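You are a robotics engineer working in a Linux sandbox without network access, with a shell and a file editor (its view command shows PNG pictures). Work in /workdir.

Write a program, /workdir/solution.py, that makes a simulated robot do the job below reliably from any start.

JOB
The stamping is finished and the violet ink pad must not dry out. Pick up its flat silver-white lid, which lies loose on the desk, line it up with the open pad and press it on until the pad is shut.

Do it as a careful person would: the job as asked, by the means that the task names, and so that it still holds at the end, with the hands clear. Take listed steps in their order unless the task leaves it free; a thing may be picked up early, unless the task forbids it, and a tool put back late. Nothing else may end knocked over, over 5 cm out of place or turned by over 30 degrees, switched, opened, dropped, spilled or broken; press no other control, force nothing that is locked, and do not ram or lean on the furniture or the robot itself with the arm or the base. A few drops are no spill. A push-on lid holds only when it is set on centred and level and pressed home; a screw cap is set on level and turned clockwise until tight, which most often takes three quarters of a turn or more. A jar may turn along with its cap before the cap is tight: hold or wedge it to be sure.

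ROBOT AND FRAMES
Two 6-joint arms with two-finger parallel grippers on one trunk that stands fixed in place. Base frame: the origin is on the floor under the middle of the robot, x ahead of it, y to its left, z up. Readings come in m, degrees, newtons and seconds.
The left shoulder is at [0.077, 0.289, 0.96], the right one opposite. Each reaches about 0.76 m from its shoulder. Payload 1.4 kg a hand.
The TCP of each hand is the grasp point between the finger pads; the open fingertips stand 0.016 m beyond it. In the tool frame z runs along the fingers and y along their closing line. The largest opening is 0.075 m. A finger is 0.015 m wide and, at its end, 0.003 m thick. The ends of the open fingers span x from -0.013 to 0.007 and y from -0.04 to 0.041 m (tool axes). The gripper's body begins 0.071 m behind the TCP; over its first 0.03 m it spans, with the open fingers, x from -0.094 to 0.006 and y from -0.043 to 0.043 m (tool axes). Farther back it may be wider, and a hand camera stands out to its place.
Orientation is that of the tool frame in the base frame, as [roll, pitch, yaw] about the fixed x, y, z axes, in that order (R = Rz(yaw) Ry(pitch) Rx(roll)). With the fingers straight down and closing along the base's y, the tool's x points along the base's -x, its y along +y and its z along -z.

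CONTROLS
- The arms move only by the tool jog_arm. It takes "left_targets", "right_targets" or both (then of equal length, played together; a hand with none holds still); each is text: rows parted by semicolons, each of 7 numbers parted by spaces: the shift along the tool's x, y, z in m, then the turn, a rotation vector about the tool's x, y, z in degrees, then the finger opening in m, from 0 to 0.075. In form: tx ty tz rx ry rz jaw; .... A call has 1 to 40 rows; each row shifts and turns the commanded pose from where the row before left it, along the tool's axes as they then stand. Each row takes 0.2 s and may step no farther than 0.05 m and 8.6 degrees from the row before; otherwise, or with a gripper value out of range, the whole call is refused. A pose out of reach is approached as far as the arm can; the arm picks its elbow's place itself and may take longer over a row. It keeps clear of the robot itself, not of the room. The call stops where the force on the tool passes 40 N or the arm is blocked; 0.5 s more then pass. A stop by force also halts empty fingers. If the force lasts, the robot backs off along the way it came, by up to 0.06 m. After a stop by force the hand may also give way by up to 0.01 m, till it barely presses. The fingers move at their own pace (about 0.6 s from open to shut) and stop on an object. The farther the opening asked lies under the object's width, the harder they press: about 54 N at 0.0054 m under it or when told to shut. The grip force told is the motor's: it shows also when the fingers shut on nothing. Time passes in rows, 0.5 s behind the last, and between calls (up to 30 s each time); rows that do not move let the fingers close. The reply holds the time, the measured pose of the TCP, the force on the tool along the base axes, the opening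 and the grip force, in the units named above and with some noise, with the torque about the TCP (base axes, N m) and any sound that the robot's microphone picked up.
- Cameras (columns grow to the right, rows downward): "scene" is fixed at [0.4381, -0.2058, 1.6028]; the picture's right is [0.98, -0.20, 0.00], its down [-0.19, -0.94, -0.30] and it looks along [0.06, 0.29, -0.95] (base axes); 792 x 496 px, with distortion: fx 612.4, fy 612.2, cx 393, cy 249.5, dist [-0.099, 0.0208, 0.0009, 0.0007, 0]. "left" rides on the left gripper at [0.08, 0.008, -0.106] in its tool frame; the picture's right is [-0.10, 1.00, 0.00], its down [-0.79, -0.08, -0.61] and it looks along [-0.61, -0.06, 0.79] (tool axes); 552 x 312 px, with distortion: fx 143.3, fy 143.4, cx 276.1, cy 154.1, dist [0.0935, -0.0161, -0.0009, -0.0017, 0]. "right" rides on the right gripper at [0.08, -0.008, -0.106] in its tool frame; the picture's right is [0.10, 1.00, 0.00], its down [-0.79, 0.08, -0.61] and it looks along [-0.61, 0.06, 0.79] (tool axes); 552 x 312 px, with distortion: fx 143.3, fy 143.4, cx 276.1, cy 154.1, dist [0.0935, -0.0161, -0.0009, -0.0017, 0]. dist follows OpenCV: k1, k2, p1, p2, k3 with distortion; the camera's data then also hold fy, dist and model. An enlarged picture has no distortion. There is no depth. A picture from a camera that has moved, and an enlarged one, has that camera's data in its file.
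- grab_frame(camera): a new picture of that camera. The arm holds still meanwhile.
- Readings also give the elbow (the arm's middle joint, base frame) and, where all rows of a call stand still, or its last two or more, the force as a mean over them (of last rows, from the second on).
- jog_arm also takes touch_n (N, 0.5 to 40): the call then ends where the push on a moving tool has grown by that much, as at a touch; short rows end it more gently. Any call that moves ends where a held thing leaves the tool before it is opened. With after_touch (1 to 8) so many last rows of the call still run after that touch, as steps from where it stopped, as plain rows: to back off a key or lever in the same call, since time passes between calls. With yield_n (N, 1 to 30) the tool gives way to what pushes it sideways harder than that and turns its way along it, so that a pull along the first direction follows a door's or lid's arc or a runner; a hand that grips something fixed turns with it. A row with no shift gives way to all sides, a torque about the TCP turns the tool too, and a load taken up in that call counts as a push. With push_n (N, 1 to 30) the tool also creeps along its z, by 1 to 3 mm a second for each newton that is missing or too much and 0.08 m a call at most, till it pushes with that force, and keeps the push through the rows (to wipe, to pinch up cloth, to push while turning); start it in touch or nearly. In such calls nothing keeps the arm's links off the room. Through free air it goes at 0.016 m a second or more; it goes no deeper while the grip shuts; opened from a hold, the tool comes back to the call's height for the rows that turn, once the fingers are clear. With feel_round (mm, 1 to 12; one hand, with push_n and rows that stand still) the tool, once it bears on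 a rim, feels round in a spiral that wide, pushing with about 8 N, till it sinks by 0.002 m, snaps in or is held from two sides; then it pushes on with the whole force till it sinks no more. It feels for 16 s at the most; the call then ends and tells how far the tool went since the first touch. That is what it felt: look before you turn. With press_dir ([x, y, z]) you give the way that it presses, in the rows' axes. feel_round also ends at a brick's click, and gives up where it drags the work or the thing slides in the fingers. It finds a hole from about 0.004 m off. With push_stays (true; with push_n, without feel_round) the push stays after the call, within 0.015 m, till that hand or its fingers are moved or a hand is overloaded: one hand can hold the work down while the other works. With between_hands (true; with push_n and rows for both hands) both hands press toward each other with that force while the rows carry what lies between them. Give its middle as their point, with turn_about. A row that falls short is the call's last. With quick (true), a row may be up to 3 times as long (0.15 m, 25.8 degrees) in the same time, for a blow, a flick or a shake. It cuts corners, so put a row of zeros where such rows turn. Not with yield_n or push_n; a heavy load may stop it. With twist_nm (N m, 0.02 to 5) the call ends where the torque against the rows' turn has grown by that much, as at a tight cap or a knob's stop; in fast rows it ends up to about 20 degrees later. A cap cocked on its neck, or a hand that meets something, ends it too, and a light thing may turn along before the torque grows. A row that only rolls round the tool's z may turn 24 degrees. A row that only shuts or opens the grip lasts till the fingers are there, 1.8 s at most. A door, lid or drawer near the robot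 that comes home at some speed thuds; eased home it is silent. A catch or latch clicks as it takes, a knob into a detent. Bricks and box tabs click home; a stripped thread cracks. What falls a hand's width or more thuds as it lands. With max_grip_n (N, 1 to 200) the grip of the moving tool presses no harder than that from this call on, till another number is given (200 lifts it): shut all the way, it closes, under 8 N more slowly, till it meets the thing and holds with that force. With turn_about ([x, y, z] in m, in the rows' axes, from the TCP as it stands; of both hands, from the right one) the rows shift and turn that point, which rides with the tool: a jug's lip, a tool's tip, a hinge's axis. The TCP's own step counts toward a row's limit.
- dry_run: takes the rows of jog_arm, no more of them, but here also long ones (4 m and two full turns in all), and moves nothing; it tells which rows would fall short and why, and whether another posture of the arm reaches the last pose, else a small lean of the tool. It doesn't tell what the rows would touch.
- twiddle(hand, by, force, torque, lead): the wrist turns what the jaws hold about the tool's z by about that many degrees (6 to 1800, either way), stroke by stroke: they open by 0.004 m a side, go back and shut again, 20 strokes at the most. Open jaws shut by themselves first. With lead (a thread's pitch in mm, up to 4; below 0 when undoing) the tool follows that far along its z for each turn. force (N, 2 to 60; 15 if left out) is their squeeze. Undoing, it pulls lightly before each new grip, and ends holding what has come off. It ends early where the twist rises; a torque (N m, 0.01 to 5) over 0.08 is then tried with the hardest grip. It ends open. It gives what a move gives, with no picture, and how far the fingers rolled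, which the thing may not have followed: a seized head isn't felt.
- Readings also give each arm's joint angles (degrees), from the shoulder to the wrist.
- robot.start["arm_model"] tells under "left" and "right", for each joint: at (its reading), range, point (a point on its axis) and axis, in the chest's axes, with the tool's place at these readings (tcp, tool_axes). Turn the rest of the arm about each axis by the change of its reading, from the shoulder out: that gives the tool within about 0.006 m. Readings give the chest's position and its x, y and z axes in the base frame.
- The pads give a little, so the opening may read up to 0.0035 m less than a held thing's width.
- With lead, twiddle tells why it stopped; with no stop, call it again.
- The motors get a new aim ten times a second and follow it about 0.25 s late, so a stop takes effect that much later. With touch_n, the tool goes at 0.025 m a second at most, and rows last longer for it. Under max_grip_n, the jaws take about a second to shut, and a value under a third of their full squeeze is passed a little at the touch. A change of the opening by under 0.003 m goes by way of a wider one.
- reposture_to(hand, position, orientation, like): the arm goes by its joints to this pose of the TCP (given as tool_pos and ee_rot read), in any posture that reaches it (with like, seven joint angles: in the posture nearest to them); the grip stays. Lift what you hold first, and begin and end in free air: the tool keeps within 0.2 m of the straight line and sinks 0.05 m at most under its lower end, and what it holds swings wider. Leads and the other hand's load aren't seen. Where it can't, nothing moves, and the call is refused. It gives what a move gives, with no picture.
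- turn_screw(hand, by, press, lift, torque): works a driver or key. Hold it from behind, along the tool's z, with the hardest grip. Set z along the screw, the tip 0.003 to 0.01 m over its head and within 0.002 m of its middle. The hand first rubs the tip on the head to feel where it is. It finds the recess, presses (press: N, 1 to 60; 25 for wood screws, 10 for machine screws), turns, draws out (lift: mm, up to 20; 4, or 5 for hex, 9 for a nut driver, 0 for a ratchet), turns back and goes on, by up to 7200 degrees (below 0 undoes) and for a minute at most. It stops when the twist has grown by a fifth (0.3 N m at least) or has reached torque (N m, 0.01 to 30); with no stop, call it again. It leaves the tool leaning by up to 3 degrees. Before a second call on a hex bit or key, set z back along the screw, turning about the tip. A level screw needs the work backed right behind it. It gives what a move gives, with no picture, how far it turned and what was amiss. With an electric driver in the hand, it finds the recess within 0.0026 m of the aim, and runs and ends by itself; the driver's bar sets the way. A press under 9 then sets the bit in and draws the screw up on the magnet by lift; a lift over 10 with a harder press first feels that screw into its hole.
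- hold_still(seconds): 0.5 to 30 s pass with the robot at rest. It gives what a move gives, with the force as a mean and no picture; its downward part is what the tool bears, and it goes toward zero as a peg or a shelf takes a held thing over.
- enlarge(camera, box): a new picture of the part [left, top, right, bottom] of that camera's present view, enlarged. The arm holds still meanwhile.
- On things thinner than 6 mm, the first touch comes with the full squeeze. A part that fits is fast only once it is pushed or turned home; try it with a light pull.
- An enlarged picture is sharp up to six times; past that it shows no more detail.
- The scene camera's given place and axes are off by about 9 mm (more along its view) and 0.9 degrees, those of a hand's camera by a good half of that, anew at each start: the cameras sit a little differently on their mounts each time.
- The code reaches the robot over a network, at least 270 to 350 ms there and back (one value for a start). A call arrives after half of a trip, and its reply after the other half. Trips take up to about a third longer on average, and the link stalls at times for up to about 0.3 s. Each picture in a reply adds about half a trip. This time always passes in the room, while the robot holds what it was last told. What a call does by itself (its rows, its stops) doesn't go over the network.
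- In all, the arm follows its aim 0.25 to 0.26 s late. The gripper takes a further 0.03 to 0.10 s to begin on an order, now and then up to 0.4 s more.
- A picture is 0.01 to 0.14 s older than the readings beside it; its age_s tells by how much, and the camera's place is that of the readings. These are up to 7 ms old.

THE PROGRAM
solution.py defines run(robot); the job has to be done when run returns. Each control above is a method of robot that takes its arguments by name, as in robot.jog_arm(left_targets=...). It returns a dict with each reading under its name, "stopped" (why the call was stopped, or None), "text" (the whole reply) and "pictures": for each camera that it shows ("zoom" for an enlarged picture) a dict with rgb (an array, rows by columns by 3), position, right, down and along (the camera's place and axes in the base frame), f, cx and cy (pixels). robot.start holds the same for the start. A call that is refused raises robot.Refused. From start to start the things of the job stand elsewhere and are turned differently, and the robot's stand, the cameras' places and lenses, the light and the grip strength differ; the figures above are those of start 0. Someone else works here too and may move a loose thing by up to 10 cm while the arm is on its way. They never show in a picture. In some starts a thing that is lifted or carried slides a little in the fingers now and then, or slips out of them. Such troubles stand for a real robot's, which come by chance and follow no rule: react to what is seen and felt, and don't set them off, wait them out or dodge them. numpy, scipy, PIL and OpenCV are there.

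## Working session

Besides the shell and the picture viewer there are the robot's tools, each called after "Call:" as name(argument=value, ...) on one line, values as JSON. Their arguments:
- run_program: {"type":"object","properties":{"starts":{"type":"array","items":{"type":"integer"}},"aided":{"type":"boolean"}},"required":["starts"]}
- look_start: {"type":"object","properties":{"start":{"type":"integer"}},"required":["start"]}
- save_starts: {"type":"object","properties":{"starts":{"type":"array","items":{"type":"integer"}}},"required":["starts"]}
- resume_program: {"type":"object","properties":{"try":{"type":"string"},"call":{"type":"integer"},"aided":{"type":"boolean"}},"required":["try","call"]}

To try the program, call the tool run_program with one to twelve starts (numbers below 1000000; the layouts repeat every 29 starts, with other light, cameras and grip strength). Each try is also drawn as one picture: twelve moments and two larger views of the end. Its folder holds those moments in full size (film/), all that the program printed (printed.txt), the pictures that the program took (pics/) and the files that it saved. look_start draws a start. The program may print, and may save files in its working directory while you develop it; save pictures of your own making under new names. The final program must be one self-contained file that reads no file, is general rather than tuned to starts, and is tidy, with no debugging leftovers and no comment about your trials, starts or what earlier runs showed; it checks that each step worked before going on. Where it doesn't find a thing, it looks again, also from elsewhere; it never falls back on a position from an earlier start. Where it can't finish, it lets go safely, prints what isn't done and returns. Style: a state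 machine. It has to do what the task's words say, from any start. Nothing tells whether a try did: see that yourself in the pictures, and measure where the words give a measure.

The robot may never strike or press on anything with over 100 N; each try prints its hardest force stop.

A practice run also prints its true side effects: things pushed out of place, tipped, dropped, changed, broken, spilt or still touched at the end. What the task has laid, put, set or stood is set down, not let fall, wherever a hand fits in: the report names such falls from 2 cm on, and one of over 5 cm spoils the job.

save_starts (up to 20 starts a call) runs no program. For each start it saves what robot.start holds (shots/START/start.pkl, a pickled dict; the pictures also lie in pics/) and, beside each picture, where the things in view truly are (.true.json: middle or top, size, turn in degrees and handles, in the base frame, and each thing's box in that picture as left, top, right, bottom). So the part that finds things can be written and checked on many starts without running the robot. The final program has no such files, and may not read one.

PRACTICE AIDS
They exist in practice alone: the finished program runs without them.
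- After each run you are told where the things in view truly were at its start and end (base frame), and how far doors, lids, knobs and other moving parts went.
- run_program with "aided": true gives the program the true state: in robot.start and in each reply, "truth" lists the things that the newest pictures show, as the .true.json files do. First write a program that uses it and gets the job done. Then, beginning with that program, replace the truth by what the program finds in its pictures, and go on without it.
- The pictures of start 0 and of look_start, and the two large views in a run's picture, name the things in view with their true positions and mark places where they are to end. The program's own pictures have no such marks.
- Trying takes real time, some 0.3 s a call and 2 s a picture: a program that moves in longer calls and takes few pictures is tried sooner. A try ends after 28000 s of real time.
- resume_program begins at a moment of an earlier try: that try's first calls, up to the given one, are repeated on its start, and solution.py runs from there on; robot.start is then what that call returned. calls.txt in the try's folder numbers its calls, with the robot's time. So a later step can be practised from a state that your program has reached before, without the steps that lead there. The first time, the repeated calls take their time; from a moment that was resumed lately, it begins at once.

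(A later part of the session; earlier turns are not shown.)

Call:
run_program(starts=[4,1,2,5,6,7,9,11,12,14,16,17], aided=true)

```text
start 4: the program ran to its end; ended at 149 s after 74 calls; force stops 0; side effects: none; picture: runs/018_start4/film.png
truly, at the start (base frame, m): violet ink pad middle [0.54, -0.07, 0.766], turned 158.0 degrees; lid of the violet ink pad middle [0.48, 0.03, 0.766], turned -90.0 degrees; teal smile stamp middle [0.503, -0.173, 0.782], turned -90.0 degrees; cover of the teal stamp middle [0.503, -0.173, 0.763], turned -90.0 degrees; pink wink stamp middle [0.538, -0.165, 0.782], turned -50.0 degrees; cover of the pink stamp middle [0.538, -0.165, 0.763], turned -50.0 degrees; cream heart stamp middle [0.571, -0.159, 0.782], turned -100.0 degrees; half stamped sheet middle [0.523, -0.291, 0.76], its own corners [[0.363, -0.205, 0.76], [0.389, -0.414, 0.76], [0.684, -0.377, 0.76], [0.658, -0.169, 0.761]], 100% lying open; cover of the cream stamp middle [0.571, -0.159, 0.763], turned -100.0 degrees
truly, at the end (base frame, m): violet ink pad middle [0.546, -0.067, 0.766], turned 157.0 degrees; teal smile stamp middle [0.503, -0.173, 0.782], turned -90.0 degrees; cover of the teal stamp middle [0.503, -0.173, 0.763], turned -90.0 degrees; half stamped sheet middle [0.523, -0.291, 0.76], its own corners [[0.363, -0.205, 0.76], [0.389, -0.414, 0.76], [0.684, -0.377, 0.76], [0.658, -0.169, 0.761]], 100% lying open; pink wink stamp middle [0.538, -0.165, 0.782], turned -50.0 degrees; cover of the pink stamp middle [0.538, -0.165, 0.763], turned -50.0 degrees; cream heart stamp middle [0.571, -0.159, 0.782], turned -100.0 degrees
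The pad is shut.
SP (right tilt 18 along -5 head 68) AG carry put_back SP (right tilt 18 along -5 head 68) AG CAS <snap> release withdraw t=148

start 1: the program ran to its end; ended at 85 s after 43 calls; force stops 0; side effects: none; picture: runs/018_start1/film.png
truly, at the start (base frame, m): violet ink pad middle [0.412, -0.052, 0.766], turned -120.0 degrees; lid of the violet ink pad middle [0.48, 0.08, 0.766], turned -90.0 degrees; teal smile stamp middle [0.503, -0.123, 0.782], turned -90.0 degrees; cover of the teal stamp middle [0.503, -0.123, 0.763], turned -90.0 degrees; pink wink stamp middle [0.538, -0.115, 0.782], turned -50.0 degrees; cover of the pink stamp middle [0.538, -0.115, 0.763], turned -50.0 degrees; cream heart stamp middle [0.571, -0.109, 0.782], turned -100.0 degrees; half stamped sheet middle [0.523, -0.241, 0.76], its own corners [[0.363, -0.155, 0.76], [0.389, -0.364, 0.76], [0.684, -0.327, 0.76], [0.658, -0.119, 0.761]], 100% lying open; cover of the cream stamp middle [0.571, -0.109, 0.763], turned -100.0 degrees
truly, at the end (base frame, m): violet ink pad middle [0.417, -0.055, 0.766], turned -121.0 degrees; lid of the violet ink pad middle [0.416, -0.057, 0.77], turned -121.0 degrees; half stamped sheet middle [0.523, -0.241, 0.76], its own corners [[0.363, -0.155, 0.76], [0.389, -0.364, 0.76], [0.684, -0.327, 0.76], [0.658, -0.119, 0.761]], 100% lying open; teal smile stamp middle [0.503, -0.123, 0.782], turned -90.0 degrees; cover of the teal stamp middle [0.503, -0.123, 0.763], turned -90.0 degrees; pink wink stamp middle [0.538, -0.115, 0.782], turned -50.0 degrees; cover of the pink stamp middle [0.538, -0.115, 0.763], turned -50.0 degrees
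The pad is shut.
SP (left tilt 30 along -5 head -30) AG CAS <snap> release withdraw t=85

start 2: the program ran to its end; ended at 100 s after 47 calls; force stops 0; side effects: none; picture: runs/018_start2/film.png
truly, at the start (base frame, m): violet ink pad middle [0.493, -0.014, 0.766], turned 87.0 degrees; lid of the violet ink pad middle [0.48, 0.08, 0.766], turned -90.0 degrees; teal smile stamp middle [0.503, -0.123, 0.782], turned -90.0 degrees; cover of the teal stamp middle [0.503, -0.123, 0.763], turned -90.0 degrees; pink wink stamp middle [0.538, -0.115, 0.782], turned -50.0 degrees; cover of the pink stamp middle [0.538, -0.115, 0.763], turned -50.0 degrees; half stamped sheet middle [0.523, -0.241, 0.76], its own corners [[0.363, -0.155, 0.76], [0.389, -0.364, 0.76], [0.684, -0.327, 0.76], [0.658, -0.119, 0.761]], 100% lying open; cream heart stamp middle [0.571, -0.109, 0.782], turned -100.0 degrees; cover of the cream stamp middle [0.571, -0.109, 0.763], turned -100.0 degrees
truly, at the end (base frame, m): violet ink pad middle [0.498, -0.018, 0.766], turned 87.0 degrees; half stamped sheet middle [0.523, -0.241, 0.76], its own corners [[0.363, -0.155, 0.76], [0.389, -0.364, 0.76], [0.684, -0.327, 0.76], [0.658, -0.119, 0.761]], 100% lying open; teal smile stamp middle [0.503, -0.123, 0.782], turned -90.0 degrees; cover of the teal stamp middle [0.503, -0.123, 0.763], turned -90.0 degrees; pink wink stamp middle [0.538, -0.115, 0.782], turned -50.0 degrees; cover of the pink stamp middle [0.538, -0.115, 0.763], turned -50.0 degrees
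The pad is shut.
SP (left tilt 30 along -5 head -2) AG CAS <snap> release withdraw t=100

start 5: the program ran to its end; ended at 92 s after 45 calls; force stops 0; side effects: none; picture: runs/018_start5/film.png
truly, at the start (base frame, m): violet ink pad middle [0.607, -0.078, 0.766], turned 94.0 degrees; teal smile stamp middle [0.553, -0.173, 0.782], turned -90.0 degrees; lid of the violet ink pad middle [0.53, 0.03, 0.766], turned -90.0 degrees; cover of the teal stamp middle [0.553, -0.173, 0.763], turned -90.0 degrees; pink wink stamp middle [0.588, -0.165, 0.782], turned -50.0 degrees; cover of the pink stamp middle [0.588, -0.165, 0.763], turned -50.0 degrees; cream heart stamp middle [0.621, -0.159, 0.782], turned -100.0 degrees; half stamped sheet middle [0.573, -0.291, 0.76], its own corners [[0.413, -0.205, 0.76], [0.439, -0.414, 0.76], [0.734, -0.377, 0.76], [0.708, -0.169, 0.761]], 100% lying open
truly, at the end (base frame, m): violet ink pad middle [0.61, -0.076, 0.766], turned 95.0 degrees; teal smile stamp middle [0.553, -0.173, 0.782], turned -90.0 degrees; cover of the teal stamp middle [0.553, -0.173, 0.763], turned -90.0 degrees; half stamped sheet middle [0.573, -0.291, 0.76], its own corners [[0.413, -0.205, 0.76], [0.439, -0.414, 0.76], [0.734, -0.377, 0.76], [0.708, -0.169, 0.761]], 100% lying open; pink wink stamp middle [0.588, -0.165, 0.782], turned -50.0 degrees
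The pad is shut.
SP (right tilt 30 along -5 head 5) AG CAS <snap> release withdraw t=92

start 6: the program ran to its end; ended at 93 s after 45 calls; force stops 0; side effects: none; picture: runs/018_start6/film.png
truly, at the start (base frame, m): violet ink pad middle [0.57, -0.017, 0.766], turned -105.0 degrees; teal smile stamp middle [0.553, -0.123, 0.782], turned -90.0 degrees; cover of the teal stamp middle [0.553, -0.123, 0.763], turned -90.0 degrees; lid of the violet ink pad middle [0.53, 0.08, 0.766], turned -90.0 degrees; pink wink stamp middle [0.588, -0.115, 0.782], turned -50.0 degrees; half stamped sheet middle [0.573, -0.241, 0.76], its own corners [[0.413, -0.155, 0.76], [0.439, -0.364, 0.76], [0.734, -0.327, 0.76], [0.708, -0.119, 0.761]], 100% lying open; cover of the pink stamp middle [0.588, -0.115, 0.763], turned -50.0 degrees; cream heart stamp middle [0.621, -0.109, 0.782], turned -100.0 degrees
truly, at the end (base frame, m): violet ink pad middle [0.577, -0.019, 0.766], turned -105.0 degrees; half stamped sheet middle [0.573, -0.241, 0.76], its own corners [[0.413, -0.155, 0.76], [0.439, -0.364, 0.76], [0.734, -0.327, 0.76], [0.708, -0.119, 0.761]], 100% lying open; teal smile stamp middle [0.553, -0.123, 0.782], turned -90.0 degrees
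The pad is shut.
SP (left tilt 39 along -5 head -15) AG CAS <snap> release withdraw t=93

start 7: the program crashed; ended at 60 s after 31 calls; force stops 0; side effects: violet pad lid is still touched; picture: runs/018_start7/film.png
truly, at the start (base frame, m): violet ink pad middle [0.418, -0.048, 0.766], turned 28.0 degrees; teal smile stamp middle [0.503, -0.123, 0.782], turned -90.0 degrees; pink wink stamp middle [0.538, -0.115, 0.782], turned -50.0 degrees; lid of the violet ink pad middle [0.48, 0.08, 0.766], turned -90.0 degrees; cream heart stamp middle [0.571, -0.109, 0.782], turned -100.0 degrees; half stamped sheet middle [0.523, -0.241, 0.76], its own corners [[0.363, -0.155, 0.76], [0.389, -0.364, 0.76], [0.684, -0.327, 0.76], [0.658, -0.119, 0.761]], 100% lying open
truly, at the end (base frame, m): violet ink pad middle [0.418, -0.048, 0.766], turned 28.0 degrees; lid of the violet ink pad middle [0.422, -0.055, 0.808], turned -150.0 degrees; teal smile stamp middle [0.503, -0.123, 0.782], turned -90.0 degrees; pink wink stamp middle [0.538, -0.115, 0.782], turned -50.0 degrees; cover of the pink stamp middle [0.538, -0.115, 0.763], turned -50.0 degrees; cream heart stamp middle [0.571, -0.109, 0.782], turned -100.0 degrees; cover of the cream stamp middle [0.571, -0.109, 0.763], turned -100.0 degrees; half stamped sheet middle [0.523, -0.241, 0.76], its own corners [[0.363, -0.155, 0.76], [0.389, -0.364, 0.76], [0.684, -0.327, 0.76], [0.658, -0.119, 0.761]], 100% lying open
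SP (left tilt 30 along -5 head -62) AG carry t=58
Traceback (most recent call last):
  File "solution.py", line 1007, in run
    try: D.job.run()
         ~~~~~~~~~^^
  File "solution.py", line 705, in run
    state = state()
  File "solution.py", line 977, in g
    try: r=f(self)
           ~^^^^^^
  File "solution.py", line 782, in carry
    pad = search(past(self.arm.look, self.lid), PAD, self.pad, 0.18, self.pad_way)
  File "solution.py", line 394, in search
    rough = [whole.locate(part, guess, doubt(guess, 10 * MM, 4 * DEG), way)
             ~~~~~~~~~~~~^^^^^^^^^^^^^^^^^^^^^^^^^^^^^^^^^^^^^^^^^^^^^^^^^^
  File "solution.py", line 946, in _llocate
    f=_locate(self,shape,guess,*a,**k)
  File "solution.py", line 277, in locate
    fit = best(fits)
  File "solution.py", line 175, in best
    return max(fits, key=lambda fit: fit.score)
ValueError: max() iterable argument is empty

start 9: the program ran to its end; ended at 205 s after 105 calls; force stops 0; side effects: none; picture: runs/018_start9/film.png
truly, at the start (base frame, m): violet ink pad middle [0.491, 0.008, 0.766], turned 49.0 degrees; lid of the violet ink pad middle [0.53, 0.13, 0.766], turned -90.0 degrees; teal smile stamp middle [0.553, -0.073, 0.782], turned -90.0 degrees; cover of the teal stamp middle [0.553, -0.073, 0.763], turned -90.0 degrees; pink wink stamp middle [0.588, -0.065, 0.782], turned -50.0 degrees; cover of the pink stamp middle [0.588, -0.065, 0.763], turned -50.0 degrees; half stamped sheet middle [0.573, -0.191, 0.76], its own corners [[0.413, -0.105, 0.76], [0.439, -0.314, 0.76], [0.734, -0.277, 0.76], [0.708, -0.069, 0.761]], 100% lying open; cream heart stamp middle [0.621, -0.059, 0.782], turned -100.0 degrees; cover of the cream stamp middle [0.621, -0.059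, 0.763], turned -100.0 degrees
truly, at the end (base frame, m): violet ink pad middle [0.494, 0.005, 0.766], turned 47.0 degrees
The pad is shut.
SP (left tilt 30 along -5 head -42) AG carry put_back SP (left tilt 30 along -5 head -42) AG CAS CAS CAS <snap> release withdraw t=204

start 11: the program ran to its end; ended at 94 s after 47 calls; force stops 0; side effects: none; picture: runs/018_start11/film.png
truly, at the start (base frame, m): violet ink pad middle [0.504, -0.02, 0.766], turned 77.0 degrees; lid of the violet ink pad middle [0.48, 0.08, 0.766], turned -90.0 degrees; teal smile stamp middle [0.503, -0.123, 0.782], turned -90.0 degrees; pink wink stamp middle [0.538, -0.115, 0.782], turned -50.0 degrees; cream heart stamp middle [0.571, -0.109, 0.782], turned -100.0 degrees; half stamped sheet middle [0.523, -0.241, 0.76], its own corners [[0.363, -0.155, 0.76], [0.389, -0.364, 0.76], [0.684, -0.327, 0.76], [0.658, -0.119, 0.761]], 100% lying open
truly, at the end (base frame, m): violet ink pad middle [0.508, -0.023, 0.766], turned 76.0 degrees; half stamped sheet middle [0.523, -0.241, 0.76], its own corners [[0.363, -0.155, 0.76], [0.389, -0.364, 0.76], [0.684, -0.327, 0.76], [0.658, -0.119, 0.761]], 100% lying open; teal smile stamp middle [0.503, -0.123, 0.782], turned -90.0 degrees; cover of the teal stamp middle [0.503, -0.123, 0.763], turned -90.0 degrees; pink wink stamp middle [0.538, -0.115, 0.782], turned -50.0 degrees; cover of the pink stamp middle [0.538, -0.115, 0.763], turned -50.0 degrees
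The pad is shut.
SP (left tilt 30 along -5 head -13) AG CAS <snap> release withdraw t=94

start 12: the program ran to its end; ended at 101 s after 52 calls; force stops 0; side effects: none; picture: runs/018_start12/film.png
truly, at the start (base frame, m): violet ink pad middle [0.541, -0.01, 0.766], turned -107.0 degrees; teal smile stamp middle [0.503, -0.123, 0.782], turned -90.0 degrees; cover of the teal stamp middle [0.503, -0.123, 0.763], turned -90.0 degrees; pink wink stamp middle [0.538, -0.115, 0.782], turned -50.0 degrees; cover of the pink stamp middle [0.538, -0.115, 0.763], turned -50.0 degrees; lid of the violet ink pad middle [0.48, 0.08, 0.766], turned -90.0 degrees; half stamped sheet middle [0.523, -0.241, 0.76], its own corners [[0.363, -0.155, 0.76], [0.389, -0.364, 0.76], [0.684, -0.327, 0.76], [0.658, -0.119, 0.761]], 100% lying open; cream heart stamp middle [0.571, -0.109, 0.782], turned -100.0 degrees; cover of the cream stamp middle [0.571, -0.109, 0.763], turned -100.0 degrees
truly, at the end (base frame, m): violet ink pad middle [0.476, -0.039, 0.766], turned -109.0 degrees; half stamped sheet middle [0.523, -0.241, 0.76], its own corners [[0.363, -0.155, 0.76], [0.389, -0.364, 0.76], [0.684, -0.327, 0.76], [0.658, -0.119, 0.761]], 100% lying open; teal smile stamp middle [0.503, -0.123, 0.782], turned -90.0 degrees; cover of the teal stamp middle [0.503, -0.123, 0.763], turned -90.0 degrees; lid of the violet ink pad middle [0.475, -0.041, 0.77], turned -109.0 degrees; pink wink stamp middle [0.538, -0.115, 0.782], turned -50.0 degrees; cover of the pink stamp middle [0.538, -0.115, 0.763], turned -50.0 degrees
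The pad is shut.
SP (left tilt 33 along -5 head -17) AG carry CAS <snap> release withdraw t=101

start 14: the program ran to its end; ended at 250 s after 125 calls; force stops 0; side effects: none; picture: runs/018_start14/film.png
truly, at the start (base frame, m): violet ink pad middle [0.539, -0.027, 0.766], turned -50.0 degrees; teal smile stamp middle [0.503, -0.123, 0.782], turned -90.0 degrees; cover of the teal stamp middle [0.503, -0.123, 0.763], turned -90.0 degrees; pink wink stamp middle [0.538, -0.115, 0.782], turned -50.0 degrees; half stamped sheet middle [0.523, -0.241, 0.76], its own corners [[0.363, -0.155, 0.76], [0.389, -0.364, 0.76], [0.684, -0.327, 0.76], [0.658, -0.119, 0.761]], 100% lying open; cream heart stamp middle [0.571, -0.109, 0.782], turned -100.0 degrees; lid of the violet ink pad middle [0.48, 0.08, 0.766], turned -90.0 degrees
truly, at the end (base frame, m): violet ink pad middle [0.546, -0.023, 0.766], turned -49.0 degrees; half stamped sheet middle [0.523, -0.241, 0.76], its own corners [[0.363, -0.155, 0.76], [0.389, -0.364, 0.76], [0.684, -0.327, 0.76], [0.658, -0.119, 0.761]], 100% lying open; teal smile stamp middle [0.503, -0.123, 0.782], turned -90.0 degrees; cover of the teal stamp middle [0.503, -0.123, 0.763], turned -90.0 degrees; pink wink stamp middle [0.538, -0.115, 0.782], turned -50.0 degrees; cover of the pink stamp middle [0.538, -0.115, 0.763], turned -50.0 degrees
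The pad is shut.
SP (right tilt 27 along -5 head 40) AG carry put_back SP (right tilt 24 along -5 head 40) AG carry put_back SP (right tilt 24 along -5 head 40) AG CAS <snap> release withdraw t=250

start 16: the program ran to its end; ended at 86 s after 43 calls; force stops 0; side effects: none; picture: runs/018_start16/film.png
truly, at the start (base frame, m): violet ink pad middle [0.493, 0.0, 0.766], turned 79.0 degrees; teal smile stamp middle [0.553, -0.073, 0.782], turned -90.0 degrees; cover of the teal stamp middle [0.553, -0.073, 0.763], turned -90.0 degrees; pink wink stamp middle [0.588, -0.065, 0.782], turned -50.0 degrees; cover of the pink stamp middle [0.588, -0.065, 0.763], turned -50.0 degrees; half stamped sheet middle [0.573, -0.191, 0.76], its own corners [[0.413, -0.105, 0.76], [0.439, -0.314, 0.76], [0.734, -0.277, 0.76], [0.708, -0.069, 0.761]], 100% lying open; cream heart stamp middle [0.621, -0.059, 0.782], turned -100.0 degrees; lid of the violet ink pad middle [0.53, 0.13, 0.766], turned -90.0 degrees; cover of the cream stamp middle [0.621, -0.059, 0.763], turned -100.0 degrees
truly, at the end (base frame, m): violet ink pad middle [0.499, -0.004, 0.766], turned 78.0 degrees; half stamped sheet middle [0.573, -0.191, 0.76], its own corners [[0.413, -0.105, 0.76], [0.439, -0.314, 0.76], [0.734, -0.277, 0.76], [0.708, -0.069, 0.761]], 100% lying open
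The pad is shut.
SP (left tilt 30 along -5 head -11) AG CAS <snap> release withdraw t=86

start 17: the program ran to its end; ended at 466 s after 235 calls; force stops 14, the hardest at 40 N; side effects: none; picture: runs/018_start17/film.png
truly, at the start (base frame, m): violet ink pad middle [0.595, -0.026, 0.766], turned -88.0 degrees; lid of the violet ink pad middle [0.48, 0.08, 0.766], turned -90.0 degrees; teal smile stamp middle [0.503, -0.123, 0.782], turned -90.0 degrees; cover of the teal stamp middle [0.503, -0.123, 0.763], turned -90.0 degrees; pink wink stamp middle [0.538, -0.115, 0.782], turned -50.0 degrees; cover of the pink stamp middle [0.538, -0.115, 0.763], turned -50.0 degrees; half stamped sheet middle [0.523, -0.241, 0.76], its own corners [[0.363, -0.155, 0.76], [0.389, -0.364, 0.76], [0.684, -0.327, 0.76], [0.658, -0.119, 0.761]], 100% lying open; cream heart stamp middle [0.571, -0.109, 0.782], turned -100.0 degrees; cover of the cream stamp middle [0.571, -0.109, 0.763], turned -100.0 degrees
truly, at the end (base frame, m): violet ink pad middle [0.615, -0.02, 0.766], turned -83.0 degrees; pink wink stamp middle [0.536, -0.125, 0.782], turned -43.0 degrees; teal smile stamp middle [0.487, -0.13, 0.782], turned -88.0 degrees; cream heart stamp middle [0.571, -0.109, 0.782], turned -100.0 degrees; cover of the pink stamp middle [0.536, -0.125, 0.763], turned -43.0 degrees; cover of the teal stamp middle [0.487, -0.13, 0.763], turned -88.0 degrees; cover of the cream stamp middle [0.571, -0.109, 0.763], turned -100.0 degrees; lid of the violet ink pad middle [0.615, -0.022, 0.77], turned -83.0 degrees; half stamped sheet middle [0.523, -0.245, 0.76], its own corners [[0.364, -0.158, 0.76], [0.388, -0.367, 0.76], [0.683, -0.331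, 0.76], [0.658, -0.123, 0.761]], 100% lying open
Not done: the lid could not be pressed home on the pad.
SP (right tilt 36 along -5 head 2) AG CAS CAS CAS CAS CAS carry put_back SP (right tilt 36 along -5 head 4) AG CAS CAS CAS CAS <snap> release survey <stop:stopped in row 1 (right hand): the force on the tool passed > <stopped in row 1 (right hand):> recover <stop:stopped in row 4 (right hand): the force on the tool passed > <stopped in row 4 (right hand):> recover <stop:stopped in row 3 (right hand): the force on the tool passed > <stopped in row 3 (right hand):> recover <stop:stopped in row 4 (right hand): the force on the tool passed > <stopped in row 4 (right hand):> recover <stop:stopped in row 4 (right hand): the force on the tool passed > <stopped in row 4 (right hand):> recover <stop:stopped in row 4 (right hand): the force on the tool passed > <stopped in row 4 (right hand):> recover <stop:stopped in row 3 (right hand): the force on the tool passed > <stopped in row 3 (right hand):> recover <stop:stopped in row 4 (right hand): the force on the tool passed > <stopped in row 4 (right hand):> recover <stop:stopped in row 4 (right hand): the force on the tool passed > <stopped in row 4 (right hand):> recover <stop:stopped in row 4 (right hand): the force on the tool passed > <stopped in row 4 (right hand):> recover <stop:stopped in row 4 (right hand): the force on the tool passed > <stopped in row 4 (right hand):> recover <stop:stopped in row 4 (right hand): the force on the tool passed > <stopped in row 4 (right hand):> recover <stop:stopped in row 4 (right hand): the force on the tool passed > <stopped in row 4 (right hand):> withdraw <stop:stopped in row 3 (right hand): the force on the tool passed > <stopped in row 3 (right hand):> t=465
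```

```bash
cd /workdir && grep -h TRIAL runs/018_start*/log.txt | cut -c1-260; echo; cat runs/018_start7/log.txt | tail -12 | cut -c1-200
```

```text
TRIAL tip6.4 | hov[-8.5 0.2 15.7 -0.0 -1.2 -0.1] T[-9.8 1.3 18.0 3.0] F2 p0 | down[8.4 -2.1 5.2 0.2] T[-0.8 -0.4 7.0 2.0] F2 p8 | SNAP[7.4 -1.0 2.3 0.7] T[0.2 0.1 4.0 1.0] F2 p6
TRIAL tip7.3 | hov[-7.4 -0.1 17.2 0.1 -1.8 -0.0] T[-8.5 -1.2 18.0 2.0] F2 p0 | down[5.8 -2.2 3.6 0.5] T[0.5 -0.1 5.0 0.0] F1 p5 | SNAP[5.8 -2.2 2.6 0.6] T[0.5 -0.1 4.0 0.0] F2 p5
TRIAL tip7.1 | hov[-8.2 0.1 16.5 0.2 -1.6 0.1] T[-9.8 0.2 18.0 2.0] F2 p0 | down[6.0 -1.9 3.7 0.1] T[-0.3 0.1 5.0 1.0] F2 p6 | SNAP[6.3 -1.8 2.4 0.5] T[-0.3 0.1 4.0 0.0] F3 p6
TRIAL tip9.1 | hov[-7.9 0.0 14.1 -0.0 -1.0 0.0] T[-7.0 0.4 13.0 1.0] F0 p0 | down[6.6 -0.1 5.7 0.3] T[0.2 -0.5 6.0 2.0] F2 p8 | SNAP[6.6 -0.3 4.1 0.9] T[0.2 -0.5 4.0 0.0] F3 p8
TRIAL tip5.5 | hov[-8.1 0.7 17.7 0.1 -1.3 0.3] T[-8.6 0.1 18.0 1.0] F0 p0 | down[6.4 -2.8 4.0 0.1] T[0.6 -0.1 5.0 1.0] F2 p6 | SNAP[6.8 -3.0 2.3 0.5] T[-0.6 0.6 4.0 0.0] F1 p8
TRIAL tip6.0 | hov[-8.0 -0.2 16.9 -0.4 -1.5 -0.3] T[-7.0 1.5 15.0 2.0] F1 p0 | down[9.0 3.5 9.6 -0.5] T[5.0 2.2 8.0 3.0] F1 p4 | fail[9.7 3.1 8.0 -0.5] T[5.0 2.2 7.0 2.0] F2 p5
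TRIAL tip6.0 | hov[-7.6 0.1 17.6 -0.0 -1.3 -0.1] T[-7.1 0.5 16.0 1.0] F1 p0 | down[10.0 3.9 8.1 -0.3] T[0.0 2.3 8.0 2.0] F2 p9 | fail[10.3 3.4 7.0 -0.1] T[1.0 1.3 7.0 1.0] F1 p9
TRIAL tip6.1 | hov[-7.3 0.0 17.7 -0.1 -1.5 0.1] T[-6.1 0.6 16.0 0.0] F0 p0 | down[8.7 3.7 8.6 -0.5] T[4.1 4.1 9.0 1.0] F2 p4 | fail[9.0 2.9 7.9 -0.2] T[4.1 4.1 8.0 0.0] F2 p4
TRIAL tip6.2 | hov[-6.9 -0.5 16.9 -0.0 -1.1 -0.1] T[-12.0 1.9 21.0 1.0] F0 p0 | down[7.3 2.6 4.8 0.3] T[0.2 5.3 10.0 2.0] F1 p0 | fail[7.5 1.6 3.8 0.6] T[0.2 5.3 9.0 1.0] F2 p1
TRIAL tip6.1 | hov[-6.9 -0.4 18.1 -0.4 -1.3 -0.2] T[-12.0 2.1 22.0 1.0] F0 p0 | down[8.6 3.5 7.9 -0.2] T[-1.9 4.4 10.0 2.0] F-0 p0 | fail[5.6 1.3 2.8 0.8] T[-2.9 4.5 8.0 0.0] F1 p1
TRIAL tip6.5 | hov[-8.5 -0.0 16.6 -0.1 -1.4 -0.0] T[-8.1 0.9 14.0 2.0] F1 p0 | down[9.4 3.7 9.2 -0.3] T[4.0 3.1 8.0 3.0] F2 p4 | fail[9.5 3.4 7.9 0.0] T[4.0 2.1 7.0 2.0] F2 p4
TRIAL tip6.5 | hov[-7.9 0.5 17.6 -0.1 -1.2 -0.0] T[-6.1 1.7 15.0 2.0] F0 p0
TRIAL tip6.6 | hov[-8.4 0.1 17.6 0.1 -1.4 -0.1] T[-8.1 0.9 16.0 1.0] F-0 p0 | down[9.1 3.3 8.3 -0.1] T[4.2 3.9 9.0 2.0] F2 p4 | fail[10.2 3.1 6.9 -0.4] T[4.1 2.9 8.0 0.0] F1 p5
TRIAL tip6.5 | hov[-8.3 -0.5 16.9 -0.2 -1.4 -0.0] T[-6.2 0.8 15.0 0.0] F1 p0 | down[8.6 2.9 9.0 -0.4] T[1.0 2.2 8.0 1.0] F1 p6 | SNAP[6.8 0.7 4.2 0.6] T[-0.2 0.3 3.0 0.0] F1 p5
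TRIAL tip7.5 | hov[-7.5 -0.3 16.5 0.0 -1.5 0.1] T[-8.1 -0.7 17.0 1.0] F1 p0 | down[6.3 -3.2 4.2 0.4] T[0.9 -0.3 5.0 1.0] F3 p6 | SNAP[6.7 -2.4 3.2 0.4] T[0.9 -0.3 4.0 0.0] F2 p6
TRIAL tip5.9 | hov[-6.8 -0.4 15.7 0.3 -1.6 0.1] T[-7.4 0.1 17.0 4.0] F-0 p0 | down[4.5 -5.2 5.9 0.4] T[-2.9 -0.2 7.0 3.0] F2 p9 | SNAP[4.7 -4.5 3.5 0.9] T[-0.3 0.9 4.0 2.0] F2 p7
TRIAL tip8.2 | hov[-6.4 0.3 17.0 0.1 -1.5 -0.0] T[-7.8 0.3 18.0 2.0] F0 p0 | down[4.9 1.7 3.9 0.5] T[0.2 -0.3 5.0 1.0] F1 p4 | SNAP[4.9 1.6 2.6 0.6] T[0.2 -0.3 4.0 0.0] F3 p4
TRIAL tip7.2 | hov[-7.7 0.6 15.8 -0.1 -1.6 0.1] T[-9.9 0.7 16.0 1.0] F1 p0 | down[7.5 -1.2 5.0 0.0] T[0.5 0.4 5.0 0.0] F0 p5 | SNAP[8.0 -0.6 3.6 0.2] T[-0.4 0.1 4.0 0.0] F0 p7
TRIAL tip6.6 | hov[-6.8 0.0 15.5 -0.2 -1.5 0.1] T[-3.5 -1.3 12.0 2.0] F0 p0
TRIAL tip6.5 | hov[-6.0 0.4 18.0 -0.0 -1.5 0.1] T[-2.6 0.7 15.0 2.0] F2 p0 | down[6.9 0.5 9.2 0.1] T[3.0 0.3 6.0 3.0] F4 p7 | fail[7.5 2.7 9.4 0.3] T[3.8 1.0 6.0 3.0] F2 p7
TRIAL tip6.6 | hov[-5.2 -0.1 17.0 0.1 -2.0 -0.0] T[-4.8 0.1 15.0 1.0] F3 p0 | down[6.4 -0.2 7.3 -0.6] T[0.8 -0.2 6.0 2.0] F3 p6 | SNAP[6.4 0.8 5.3 0.1] T[-0.6 -0.2 4.0 0.0] F4 p7

   3 lid [476.6 84.6 753.0 -0.1 3.3 -1.3] s0.79 n234 tip [6.0 -5.4 87.3 33.7] vio(418 -48 766 y118 t0) lid(480 80 766 y0 t0)
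GRASP t=21
   4 lid [478.0 85.6 752.2 -0.1 4.0 -1.0] s0.77 n242 tip [-6.3 -2.6 66.4 31.5] vio(418 -48 766 y118 t0) lid(480 80 766 y0 t0)
   5 lid [479.2 85.4 752.9 0.5 4.0 -0.5] s0.74 n242 tip [-7.2 -0.6 34.7 30.4] vio(418 -48 766 y118 t0) lid(480 80 766 y0 t0)
   6 lid [480.5 84.5 753.4 -0.0 3.8 -1.1] s0.70 n242 tip [-6.9 0.3 9.3 29.7] vio(418 -48 766 y118 t0) lid(480 80 766 y0 t0)
   7 lid [480.6 85.0 753.2 0.5 3.8 -0.5] s0.75 n242 tip [-4.4 -1.2 9.5 30.1] vio(418 -48 766 y118 t0) lid(480 80 766 y0 t0)
   8 lid [480.5 85.0 753.2 0.6 3.7 -0.4] s0.75 n242 tip [-6.0 -0.8 9.0 29.9] vio(418 -48 766 y118 t0) lid(480 80 766 y0 t0)
   9 lid [480.7 84.8 753.2 0.6 3.7 -0.4] s0.75 n239 tip [-6.9 0.2 7.2 29.9] vio(418 -48 766 y118 t0) lid(480 80 766 y0 t0)
   10 lid [480.6 85.2 753.5 0.6 3.7 -0.3] s0.76 n217 tip [-6.8 -0.2 7.0 29.9] 
   11 lid [474.8 89.4 782.1 1.3 5.1 -0.3] s0.79 n217 tip [-6.9 -0.1 7.1 29.9] 
CARRY t=54
   12 lid [421.8 -51.9 797.9 0.5 -0.6 -61.2] s0.72 n217 tip [-7.1 -0.0 7.0 29.4] 
```

```bash
cd /workdir && for s in 4 9 14; do echo == $s; grep -v "^TRIAL" runs/018_start$s/log.txt | awk '/^GRASP/,/^(ALIGN|PUT_BACK)/' | cut -c1-130; done
```

```text
== 4
GRASP t=21
   4 lid [482.6 22.2 758.5 -1.1 1.3 -0.4] s0.85 n239 tip [-6.9 1.6 55.0 17.6] vio(540 -70 766 y248 t0) lid(480 30 766 y0 t0)
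   5 lid [482.8 22.3 757.5 -1.4 1.8 -0.7] s0.83 n241 tip [-5.3 0.4 38.4 18.6] vio(540 -70 766 y248 t0) lid(480 30 766 y0 t0)
   6 lid [482.9 22.7 758.4 -1.8 1.3 -1.0] s0.81 n241 tip [-2.4 0.8 14.8 17.9] vio(540 -70 766 y248 t0) lid(480 30 766 y0 t0)
   7 lid [483.2 23.0 758.3 -1.4 1.3 -0.7] s0.81 n241 tip [-5.8 1.1 9.4 18.3] vio(540 -70 766 y248 t0) lid(480 30 766 y0 t0)
   8 lid [483.0 22.9 758.1 -1.8 1.3 -1.0] s0.81 n238 tip [-5.1 -0.3 7.7 17.8] vio(540 -70 766 y248 t0) lid(480 30 766 y0 t0)
   9 lid [482.1 21.6 759.2 -2.0 1.5 -1.0] s0.84 n216 tip [-4.9 0.2 4.9 17.9] 
   10 lid [478.5 17.8 785.8 -3.1 2.7 -1.1] s0.85 n215 tip [-4.9 0.3 4.9 17.9] 
CARRY t=50
PUT_BACK t=50
GRASP t=83
   14 lid [468.2 19.6 758.0 -1.0 1.3 0.9] s0.84 n239 tip [-6.5 1.5 55.1 18.0] vio(540 -70 766 y248 t0) lid(466 28 766 y1 t0)
   15 lid [468.4 20.4 757.7 -1.1 1.3 0.8] s0.84 n241 tip [-5.7 -0.9 31.9 18.0] vio(540 -70 766 y248 t0) lid(466 28 766 y1 t0)
   16 lid [468.7 20.4 757.0 -1.5 1.8 0.5] s0.80 n241 tip [-5.0 -0.3 11.1 18.4] vio(540 -70 766 y248 t0) lid(466 28 766 y1 t0)
   17 lid [468.9 20.9 758.1 -1.1 1.3 0.8] s0.82 n236 tip [-5.6 -0.8 7.0 17.6] vio(540 -70 766 y248 t0) lid(466 28 766 y1 t0)
   18 lid [469.0 18.5 758.4 -1.6 1.4 0.2] s0.85 n216 tip [-6.9 0.1 5.8 17.2] 
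   19 lid [464.2 14.4 785.4 -2.7 2.8 0.1] s0.86 n214 tip [-6.9 0.1 5.8 17.2] 
CARRY t=108
   20 lid [544.3 -65.1 803.1 0.2 -0.1 68.2] s0.84 n216 tip [-6.9 -0.1 5.9 17.2] 
   21 pad [539.2 -73.2 757.0 0.4 -1.0 66.7] s0.87 n40 WALL [10.3 -2.5 46.6 -0.1 0.9 1.5] T[9.1 -0.8 46.0 2.0] 
ALIGN t=117
== 9
GRASP t=21
   4 lid [535.5 124.0 762.5 -0.9 -2.2 0.2] s0.81 n242 tip [-4.6 -3.7 63.0 31.0] vio(491 8 766 y139 t0) lid(530 130 766 y0 t0)
   5 lid [533.9 124.4 763.0 -0.8 -2.2 0.2] s0.77 n242 tip [-2.0 -1.0 33.8 30.2] vio(491 8 766 y139 t0) lid(530 130 766 y0 t0)
   6 lid [532.7 124.5 763.4 -0.7 -2.4 0.3] s0.75 n242 tip [-3.9 -0.2 10.0 30.1] vio(491 8 766 y139 t0) lid(530 130 766 y0 t0)
   7 lid [532.7 124.6 763.5 -0.8 -2.5 0.3] s0.74 n242 tip [-4.7 -0.8 6.5 30.2] vio(491 8 766 y139 t0) lid(530 130 766 y0 t0)
   8 lid [532.4 124.4 764.0 -0.6 -2.4 0.5] s0.79 n216 tip [-6.1 -0.0 5.3 29.7] 
   9 lid [528.2 126.6 790.7 0.0 -1.0 0.5] s0.79 n216 tip [-6.1 -0.0 5.3 29.7] 
CARRY t=45
PUT_BACK t=45
GRASP t=77
   13 lid [550.0 121.2 762.6 -0.8 -2.4 -1.0] s0.79 n242 tip [-4.9 -2.4 56.5 30.4] vio(491 8 766 y139 t0) lid(545 127 766 y-1 t0)
   14 lid [548.4 121.5 763.2 -0.7 -2.4 -1.1] s0.79 n242 tip [-3.5 -0.6 32.2 29.9] vio(491 8 766 y139 t0) lid(545 127 766 y-1 t0)
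   15 lid [547.5 121.7 763.3 -0.7 -2.6 -1.1] s0.75 n242 tip [-3.7 -0.6 8.0 29.7] vio(491 8 766 y139 t0) lid(545 127 766 y-1 t0)
   16 lid [546.9 121.3 763.7 -0.6 -2.5 -0.8] s0.79 n217 tip [-3.4 0.0 6.8 29.8] 
   17 lid [538.5 125.1 789.7 0.2 -0.7 -0.7] s0.81 n216 tip [-3.4 -0.0 6.7 29.8] 
CARRY t=98
   18 lid [497.1 5.9 808.0 0.1 -0.6 -40.9] s0.76 n216 tip [-3.4 0.0 6.7 29.6] 
   19 pad [495.0 -3.4 760.9 -0.5 -0.3 -41.5] s0.77 n42 WALL [-4.4 7.4 46.9 0.6 -0.3 0.6] T[-0.7 7.7 43.0 3.0] 
ALIGN t=107
== 14
GRASP t=22
   4 lid [483.3 92.2 765.7 2.4 -2.1 -2.9] s0.78 n241 tip [-7.8 1.1 49.2 26.8] vio(539 -27 766 y40 t0) lid(480 80 766 y0 t0)
   5 lid [482.3 91.5 765.2 2.4 -2.1 -2.8] s0.77 n241 tip [-4.1 1.5 34.7 27.1] vio(539 -27 766 y40 t0) lid(480 80 766 y0 t0)
   6 lid [481.3 91.4 764.7 2.6 -2.1 -2.8] s0.71 n241 tip [-1.9 4.6 21.0 27.7] vio(539 -27 766 y40 t0) lid(480 80 766 y0 t0)
   7 lid [480.8 90.9 765.3 2.6 -2.4 -2.7] s0.66 n241 tip [-4.8 0.6 8.6 27.0] vio(539 -27 766 y40 t0) lid(480 80 766 y0 t0)
   8 lid [480.4 90.0 765.1 2.7 -2.4 -2.6] s0.70 n241 tip [-4.6 0.8 8.6 26.8] vio(539 -27 766 y40 t0) lid(480 79 766 y0 t0)
   9 lid [480.4 89.5 765.9 2.8 -2.5 -2.5] s0.63 n233 tip [-5.8 -1.5 2.7 26.8] vio(539 -27 766 y40 t0) lid(480 79 766 y0 t0)
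   10 lid [480.5 89.6 766.1 2.8 -2.5 -2.6] s0.59 n234 tip [-6.3 -1.8 3.9 26.8] vio(539 -27 766 y40 t0) lid(480 79 766 y0 t0)
   11 lid [479.7 86.2 766.3 2.6 -2.3 -2.4] s0.64 n218 tip [-7.1 -0.3 3.4 26.6] 
   12 lid [477.7 84.2 790.8 1.9 -1.7 -2.5] s0.67 n217 tip [-7.2 -0.2 3.4 26.6] 
CARRY t=59
PUT_BACK t=59
GRASP t=92
   16 lid [474.6 85.3 764.3 2.2 -2.1 -1.6] s0.81 n241 tip [-7.9 0.7 54.5 24.0] vio(539 -27 766 y40 t0) lid(471 73 766 y1 t0)
   17 lid [473.3 84.8 764.0 2.2 -2.1 -1.6] s0.80 n241 tip [-1.3 1.7 37.5 24.3] vio(539 -27 766 y40 t0) lid(471 73 766 y1 t0)
   18 lid [472.1 84.0 763.9 2.2 -2.2 -1.6] s0.74 n241 tip [-1.7 2.3 15.1 24.3] vio(539 -27 766 y40 t0) lid(471 73 766 y1 t0)
   19 lid [471.8 83.6 764.7 2.3 -2.4 -1.6] s0.73 n235 tip [-5.1 0.4 5.5 23.8] vio(539 -27 766 y40 t0) lid(471 73 766 y1 t0)
   20 lid [470.9 82.4 764.2 2.1 -2.4 -1.0] s0.72 n239 tip [-5.1 1.4 9.5 24.1] vio(539 -27 766 y40 t0) lid(470 72 766 y2 t0)
   21 lid [471.1 82.2 764.2 2.2 -2.3 -0.9] s0.73 n241 tip [-4.9 0.7 9.2 24.1] vio(539 -27 766 y40 t0) lid(470 72 766 y2 t0)
   22 lid [471.2 81.7 764.8 2.2 -2.4 -1.0] s0.64 n234 tip [-5.7 -1.0 4.5 24.0] vio(539 -27 766 y40 t0) lid(470 71 766 y2 t0)
   23 lid [469.9 80.3 765.3 2.1 -2.0 -1.1] s0.74 n216 tip [-5.5 -0.1 4.3 23.9] 
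   24 lid [467.6 77.9 789.7 1.0 -1.0 -1.1] s0.73 n216 tip [-5.5 0.0 4.3 23.9] 
CARRY t=128
PUT_BACK t=128
GRASP t=161
   28 lid [474.3 83.5 764.0 2.2 -2.1 -0.9] s0.80 n241 tip [-8.1 1.7 49.7 24.1] vio(539 -27 766 y40 t0) lid(471 72 766 y2 t0)
   29 lid [473.2 83.0 764.1 2.1 -2.3 -0.9] s0.78 n241 tip [-3.7 -0.9 28.6 23.6] vio(539 -27 766 y40 t0) lid(471 72 766 y2 t0)
   30 lid [472.0 82.5 764.0 2.3 -2.4 -0.9] s0.73 n241 tip [-3.0 1.3 10.7 24.1] vio(539 -27 766 y40 t0) lid(471 72 766 y2 t0)
   31 lid [471.5 81.4 764.1 2.3 -2.4 -0.6] s0.69 n238 tip [-3.9 1.9 9.0 24.0] vio(539 -27 766 y40 t0) lid(471 70 766 y2 t0)
   32 lid [471.6 81.0 764.7 2.2 -2.6 -0.7] s0.69 n233 tip [-9.1 -2.3 2.2 23.0] vio(539 -27 766 y40 t0) lid(471 70 766 y2 t0)
   33 lid [471.3 81.2 764.7 2.2 -2.5 -0.7] s0.67 n234 tip [-3.0 -1.0 5.4 24.4] vio(539 -27 766 y40 t0) lid(471 70 766 y2 t0)
   34 lid [470.6 78.8 764.3 2.0 -2.4 0.0] s0.73 n235 tip [-2.4 2.9 10.3 24.1] vio(539 -27 766 y40 t0) lid(470 68 766 y3 t0)
   35 lid [470.4 81.3 764.8 2.1 -2.5 0.4] s0.74 n220 tip [-2.5 0.1 9.0 24.1] 
   36 lid [466.4 76.7 783.0 0.9 -1.2 0.5] s0.76 n220 tip [-2.6 0.1 9.1 24.1] 
CARRY t=197
   37 lid [543.9 -16.5 802.9 0.0 -0.8 40.3] s0.80 n220 tip [-2.6 0.0 9.0 23.9] 
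   38 pad [543.7 -21.2 761.9 0.5 -1.0 38.0] s0.75 n39 WALL [3.8 2.0 41.1 -0.4 0.2 2.3] T[4.2 2.7 40.0 2.0] 
ALIGN t=206
```

View /workdir/runs/018_start17/film.png

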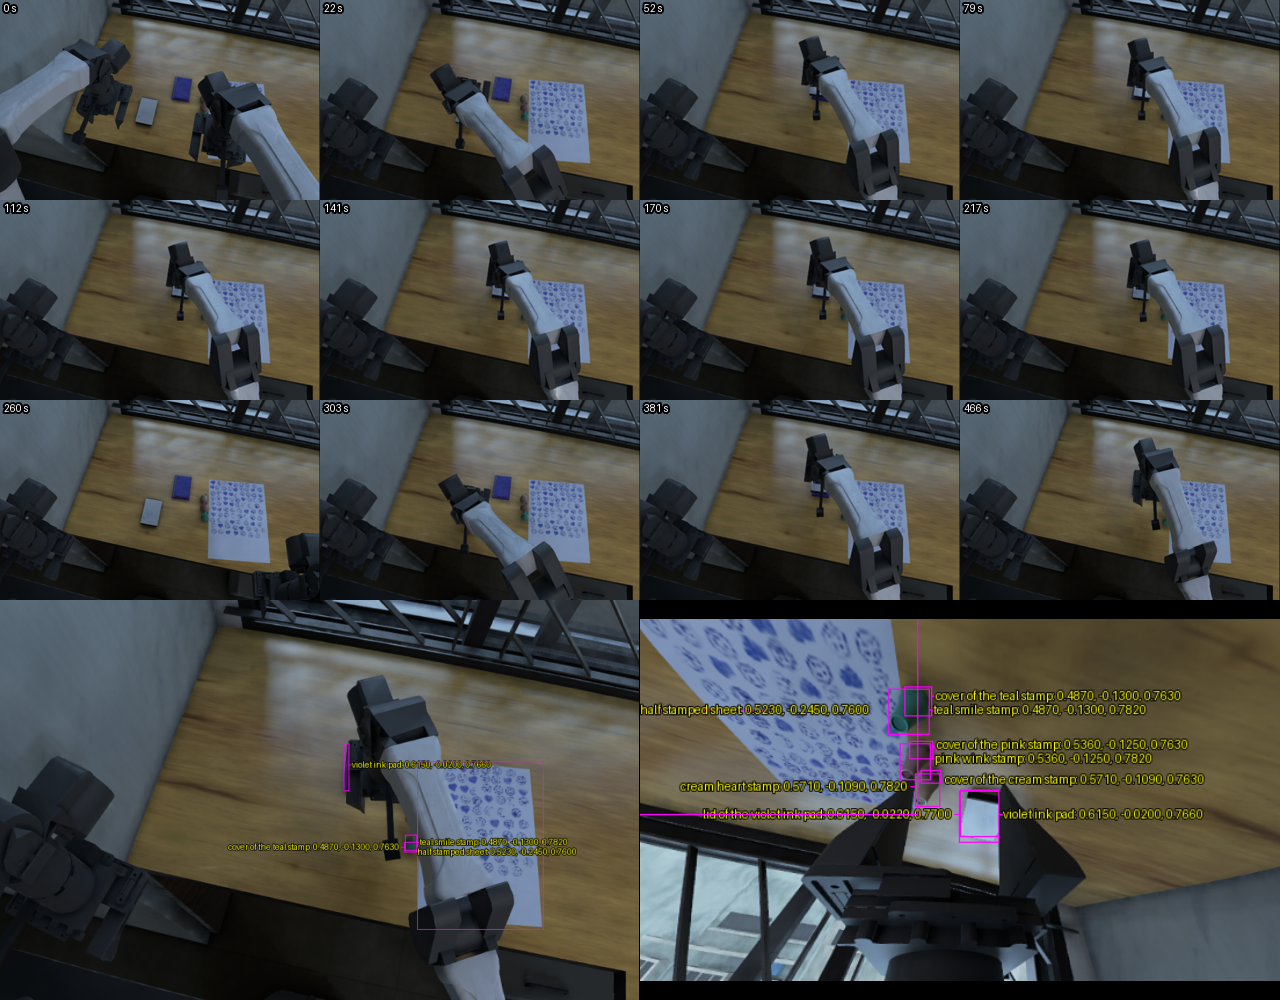

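```bash
cd /workdir && grep -v "^TRIAL" runs/018_start17/log.txt | cut -c1-150 | sed -n '1,48p'; echo ...; grep -v "^TRIAL" runs/018_start17/log.txt | cut -c1-330 | awk '/^RELEASE/,0' | head -14; tail -32 runs/018_start17/calls.txt | cut -c1-200 | head -8
```

```text
SURVEY t=0
   1 lid [473.9 79.2 739.7 -0.5 1.0 0.1] s0.89 n266  vio(595 -26 766 y2 t0) lid(480 80 766 y0 t0)
   2 pad [587.9 -28.4 743.2 0.1 0.7 2.2] s0.93 n98  vio(595 -26 766 y2 t0) lid(480 80 766 y0 t0)
PLAN t=5
   PLAN right tilt 36 along -5 head 2
APPROACH t=21
   CAL True [2.5 -1.1 0.9 -0.1 -0.1 -0.6]
   3 lid [476.1 102.6 773.6 4.2 -1.4 -1.0] s0.79 n242 tip [-5.3 -18.1 68.9 34.7] vio(595 -26 766 y2 t0) lid(480 80 766 y0 t0)
GRASP t=22
   4 lid [477.8 101.2 772.2 5.2 -1.0 -0.5] s0.78 n242 tip [-6.9 6.4 69.2 37.2] vio(595 -26 766 y2 t0) lid(480 80 766 y0 t0)
   5 lid [476.9 98.9 772.6 5.5 -1.3 -0.1] s0.77 n242 tip [-4.6 4.2 35.8 36.0] vio(595 -26 766 y2 t0) lid(480 80 766 y0 t0)
   6 lid [476.0 97.1 772.9 5.5 -1.8 0.0] s0.77 n241 tip [-5.0 2.4 10.7 35.7] vio(595 -26 766 y2 t0) lid(480 80 766 y0 t0)
   7 lid [476.1 96.8 773.3 5.5 -1.9 -0.0] s0.76 n238 tip [-6.4 -0.2 8.0 35.9] vio(595 -26 766 y2 t0) lid(480 80 766 y0 t0)
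   8 lid [475.1 95.5 773.6 5.0 -1.7 -0.5] s0.78 n218 tip [-6.0 0.1 6.2 35.8] 
   9 lid [471.8 90.4 799.2 3.7 -0.6 -0.5] s0.77 n217 tip [-6.1 0.1 6.2 35.8] 
CARRY t=47
   10 lid [589.6 -3.4 821.1 0.6 -0.6 2.1] s0.76 n217 tip [-6.0 0.1 6.1 35.8] 
   11 pad [597.9 -13.9 770.1 2.9 -0.1 0.7] s0.85 n51 WALL [-8.0 11.9 50.1 -2.3 -0.5 1.4] T[-5.6 14.5 49.0 4.0] 
ALIGN t=57
   12 lid [593.0 -16.8 791.7 2.8 0.5 0.9] s0.76 n215 tip [-6.1 -0.1 6.2 35.8] 
   12 pad [596.7 -16.3 770.2 3.1 -0.1 0.9] s0.90 n32 WALL [-3.6 0.8 22.0 -0.3 0.6 -0.0] T[-3.0 1.4 20.0 4.0] 
   13 lid [594.4 -18.9 796.2 2.7 0.1 0.6] s0.75 n213 tip [-6.0 0.1 6.1 35.8] 
   13 pad [596.8 -16.2 770.5 3.1 -0.1 0.9] s0.89 n36 WALL [-2.4 -0.9 25.9 -0.4 0.1 -0.4] T[-2.1 -0.6 24.0 3.0] 
   14 lid [588.6 -17.6 787.0 2.8 -1.6 0.5] s0.77 n215 tip [-5.9 0.2 6.0 35.8] 
   14 pad [596.6 -16.3 770.1 3.2 -0.1 0.8] s0.91 n26 WALL [-8.0 -0.0 15.7 -0.4 -1.5 -0.3] T[-7.0 1.5 15.0 2.0] 
SEAT t=69
   15 lid [595.8 -19.0 798.2 2.2 1.2 1.6] s0.74 n218 tip [-6.1 0.0 6.2 34.7] 
CARRY t=80
   16 lid [607.8 -14.9 819.3 3.7 -0.9 1.7] s0.78 n219 tip [-6.3 -0.3 6.2 34.7] 
   17 pad [599.7 -13.7 771.4 3.3 -1.1 1.3] s0.86 n56 WALL [9.0 1.1 47.9 0.4 0.2 0.4] T[10.0 1.0 45.0 3.0] 
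ALIGN t=87
   18 lid [598.1 -15.8 798.9 3.1 -1.1 0.9] s0.76 n213 tip [-6.1 0.1 6.1 34.8] 
   18 pad [597.4 -15.2 771.5 3.5 -1.1 1.4] s0.89 n38 WALL [1.3 1.5 27.3 -0.4 -0.0 -0.5] T[2.0 1.2 26.0 2.0] 
   19 lid [596.7 -16.7 798.9 3.5 -1.3 1.6] s0.75 n213 tip [-6.1 0.1 6.1 34.8] 
   19 pad [597.2 -15.5 771.6 3.6 -1.1 1.5] s0.91 n37 WALL [-0.1 0.4 27.2 -0.1 -0.2 0.1] T[-0.0 1.3 26.0 2.0] 
   20 lid [588.5 -17.5 787.9 3.3 -2.5 1.4] s0.80 n216 tip [-6.4 0.1 6.2 34.7] 
   20 pad [597.0 -15.5 771.3 3.6 -1.1 1.4] s0.93 n26 WALL [-8.2 -0.8 15.7 -0.3 -1.4 0.1] T[-7.1 0.5 15.0 1.0] 
   21 lid [588.6 -18.0 788.0 3.3 -2.4 1.3] s0.80 n215 tip [-6.2 0.2 6.1 34.7] 
   21 pad [596.9 -15.5 771.3 3.6 -1.1 1.4] s0.94 n26 WALL [-8.1 -1.2 16.0 -0.3 -1.3 -0.0] T[-7.1 -0.5 15.0 1.0] 
   22 lid [589.0 -16.7 788.7 3.6 -2.4 1.2] s0.78 n215 tip [-6.0 0.2 6.0 34.7] 
   22 pad [596.9 -15.5 771.2 3.6 -1.1 1.4] s0.86 n27 WALL [-7.6 0.2 16.6 -0.0 -1.3 -0.1] T[-7.1 0.5 16.0 1.0] 
SEAT t=107
   23 lid [598.6 -16.3 801.0 2.9 0.2 2.2] s0.79 n217 tip [-6.2 0.1 6.2 33.8] 
CARRY t=118
   24 lid [605.8 -15.7 813.9 3.5 -1.2 1.8] s0.76 n217 tip [-6.2 0.1 6.2 33.8] 
   25 pad [602.3 -13.4 772.3 3.6 -1.6 2.2] s0.88 n48 WALL [4.5 0.5 41.8 -0.1 0.4 -0.4] T[4.9 0.0 41.0 2.0] 
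ALIGN t=125
   26 lid [601.6 -14.2 800.5 3.8 -1.7 2.2] s0.79 n212 tip [-6.2 0.1 6.1 33.8] 
...
RELEASE t=436
   87 lid [625.1 -1.5 782.7 2.9 1.7 6.7] s0.24 n189 tip [-19.8 -7.9 51.5 35.5] vio(615 -20 766 y7 t0) lid(615 -22 770 y7 t0)
   87 lid [641.0 2.4 798.2 4.2 -1.2 6.2] s0.80 n165 tip [-33.6 -10.2 37.7 32.5] vio(615 -20 766 y7 t0) lid(615 -22 770 y7 t0)
SURVEY t=439
   STOPPED stopped in row 1 (right hand): the force on the tool passed its limit at 40 N (the readings are from after the stop); the commanded pose is now the measured one
   UPSET stopped in row 1 (right hand): the force on the tool passed its limit at 40 N (the readings are from after the stop); the commanded pose is now the measured one
RECOVER t=443
   STOPPED stopped in row 4 (right hand): the force on the tool passed its limit at 40 N (the readings are from after the stop); the commanded pose is now the measured one
   UPSET stopped in row 4 (right hand): the force on the tool passed its limit at 40 N (the readings are from after the stop); the commanded pose is now the measured one
RECOVER t=445
   STOPPED stopped in row 3 (right hand): the force on the tool passed its limit at 40 N (the readings are from after the stop); the commanded pose is now the measured one
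   UPSET stopped in row 3 (right hand): the force on the tool passed its limit at 40 N (the readings are from after the stop); the commanded pose is now the measured one
RECOVER t=446
   STOPPED stopped in row 4 (right hand): the force on the tool passed its limit at 40 N (the readings are from after the stop); the commanded pose is now the measured one
204 409.8 s jog_arm
205 410.1 s enlarge
206 411.3 s grab_frame
207 413.7 s enlarge
208 415.6 s jog_arm
209 418.4 s jog_arm
210 418.7 s enlarge
211 422.9 s jog_arm
```

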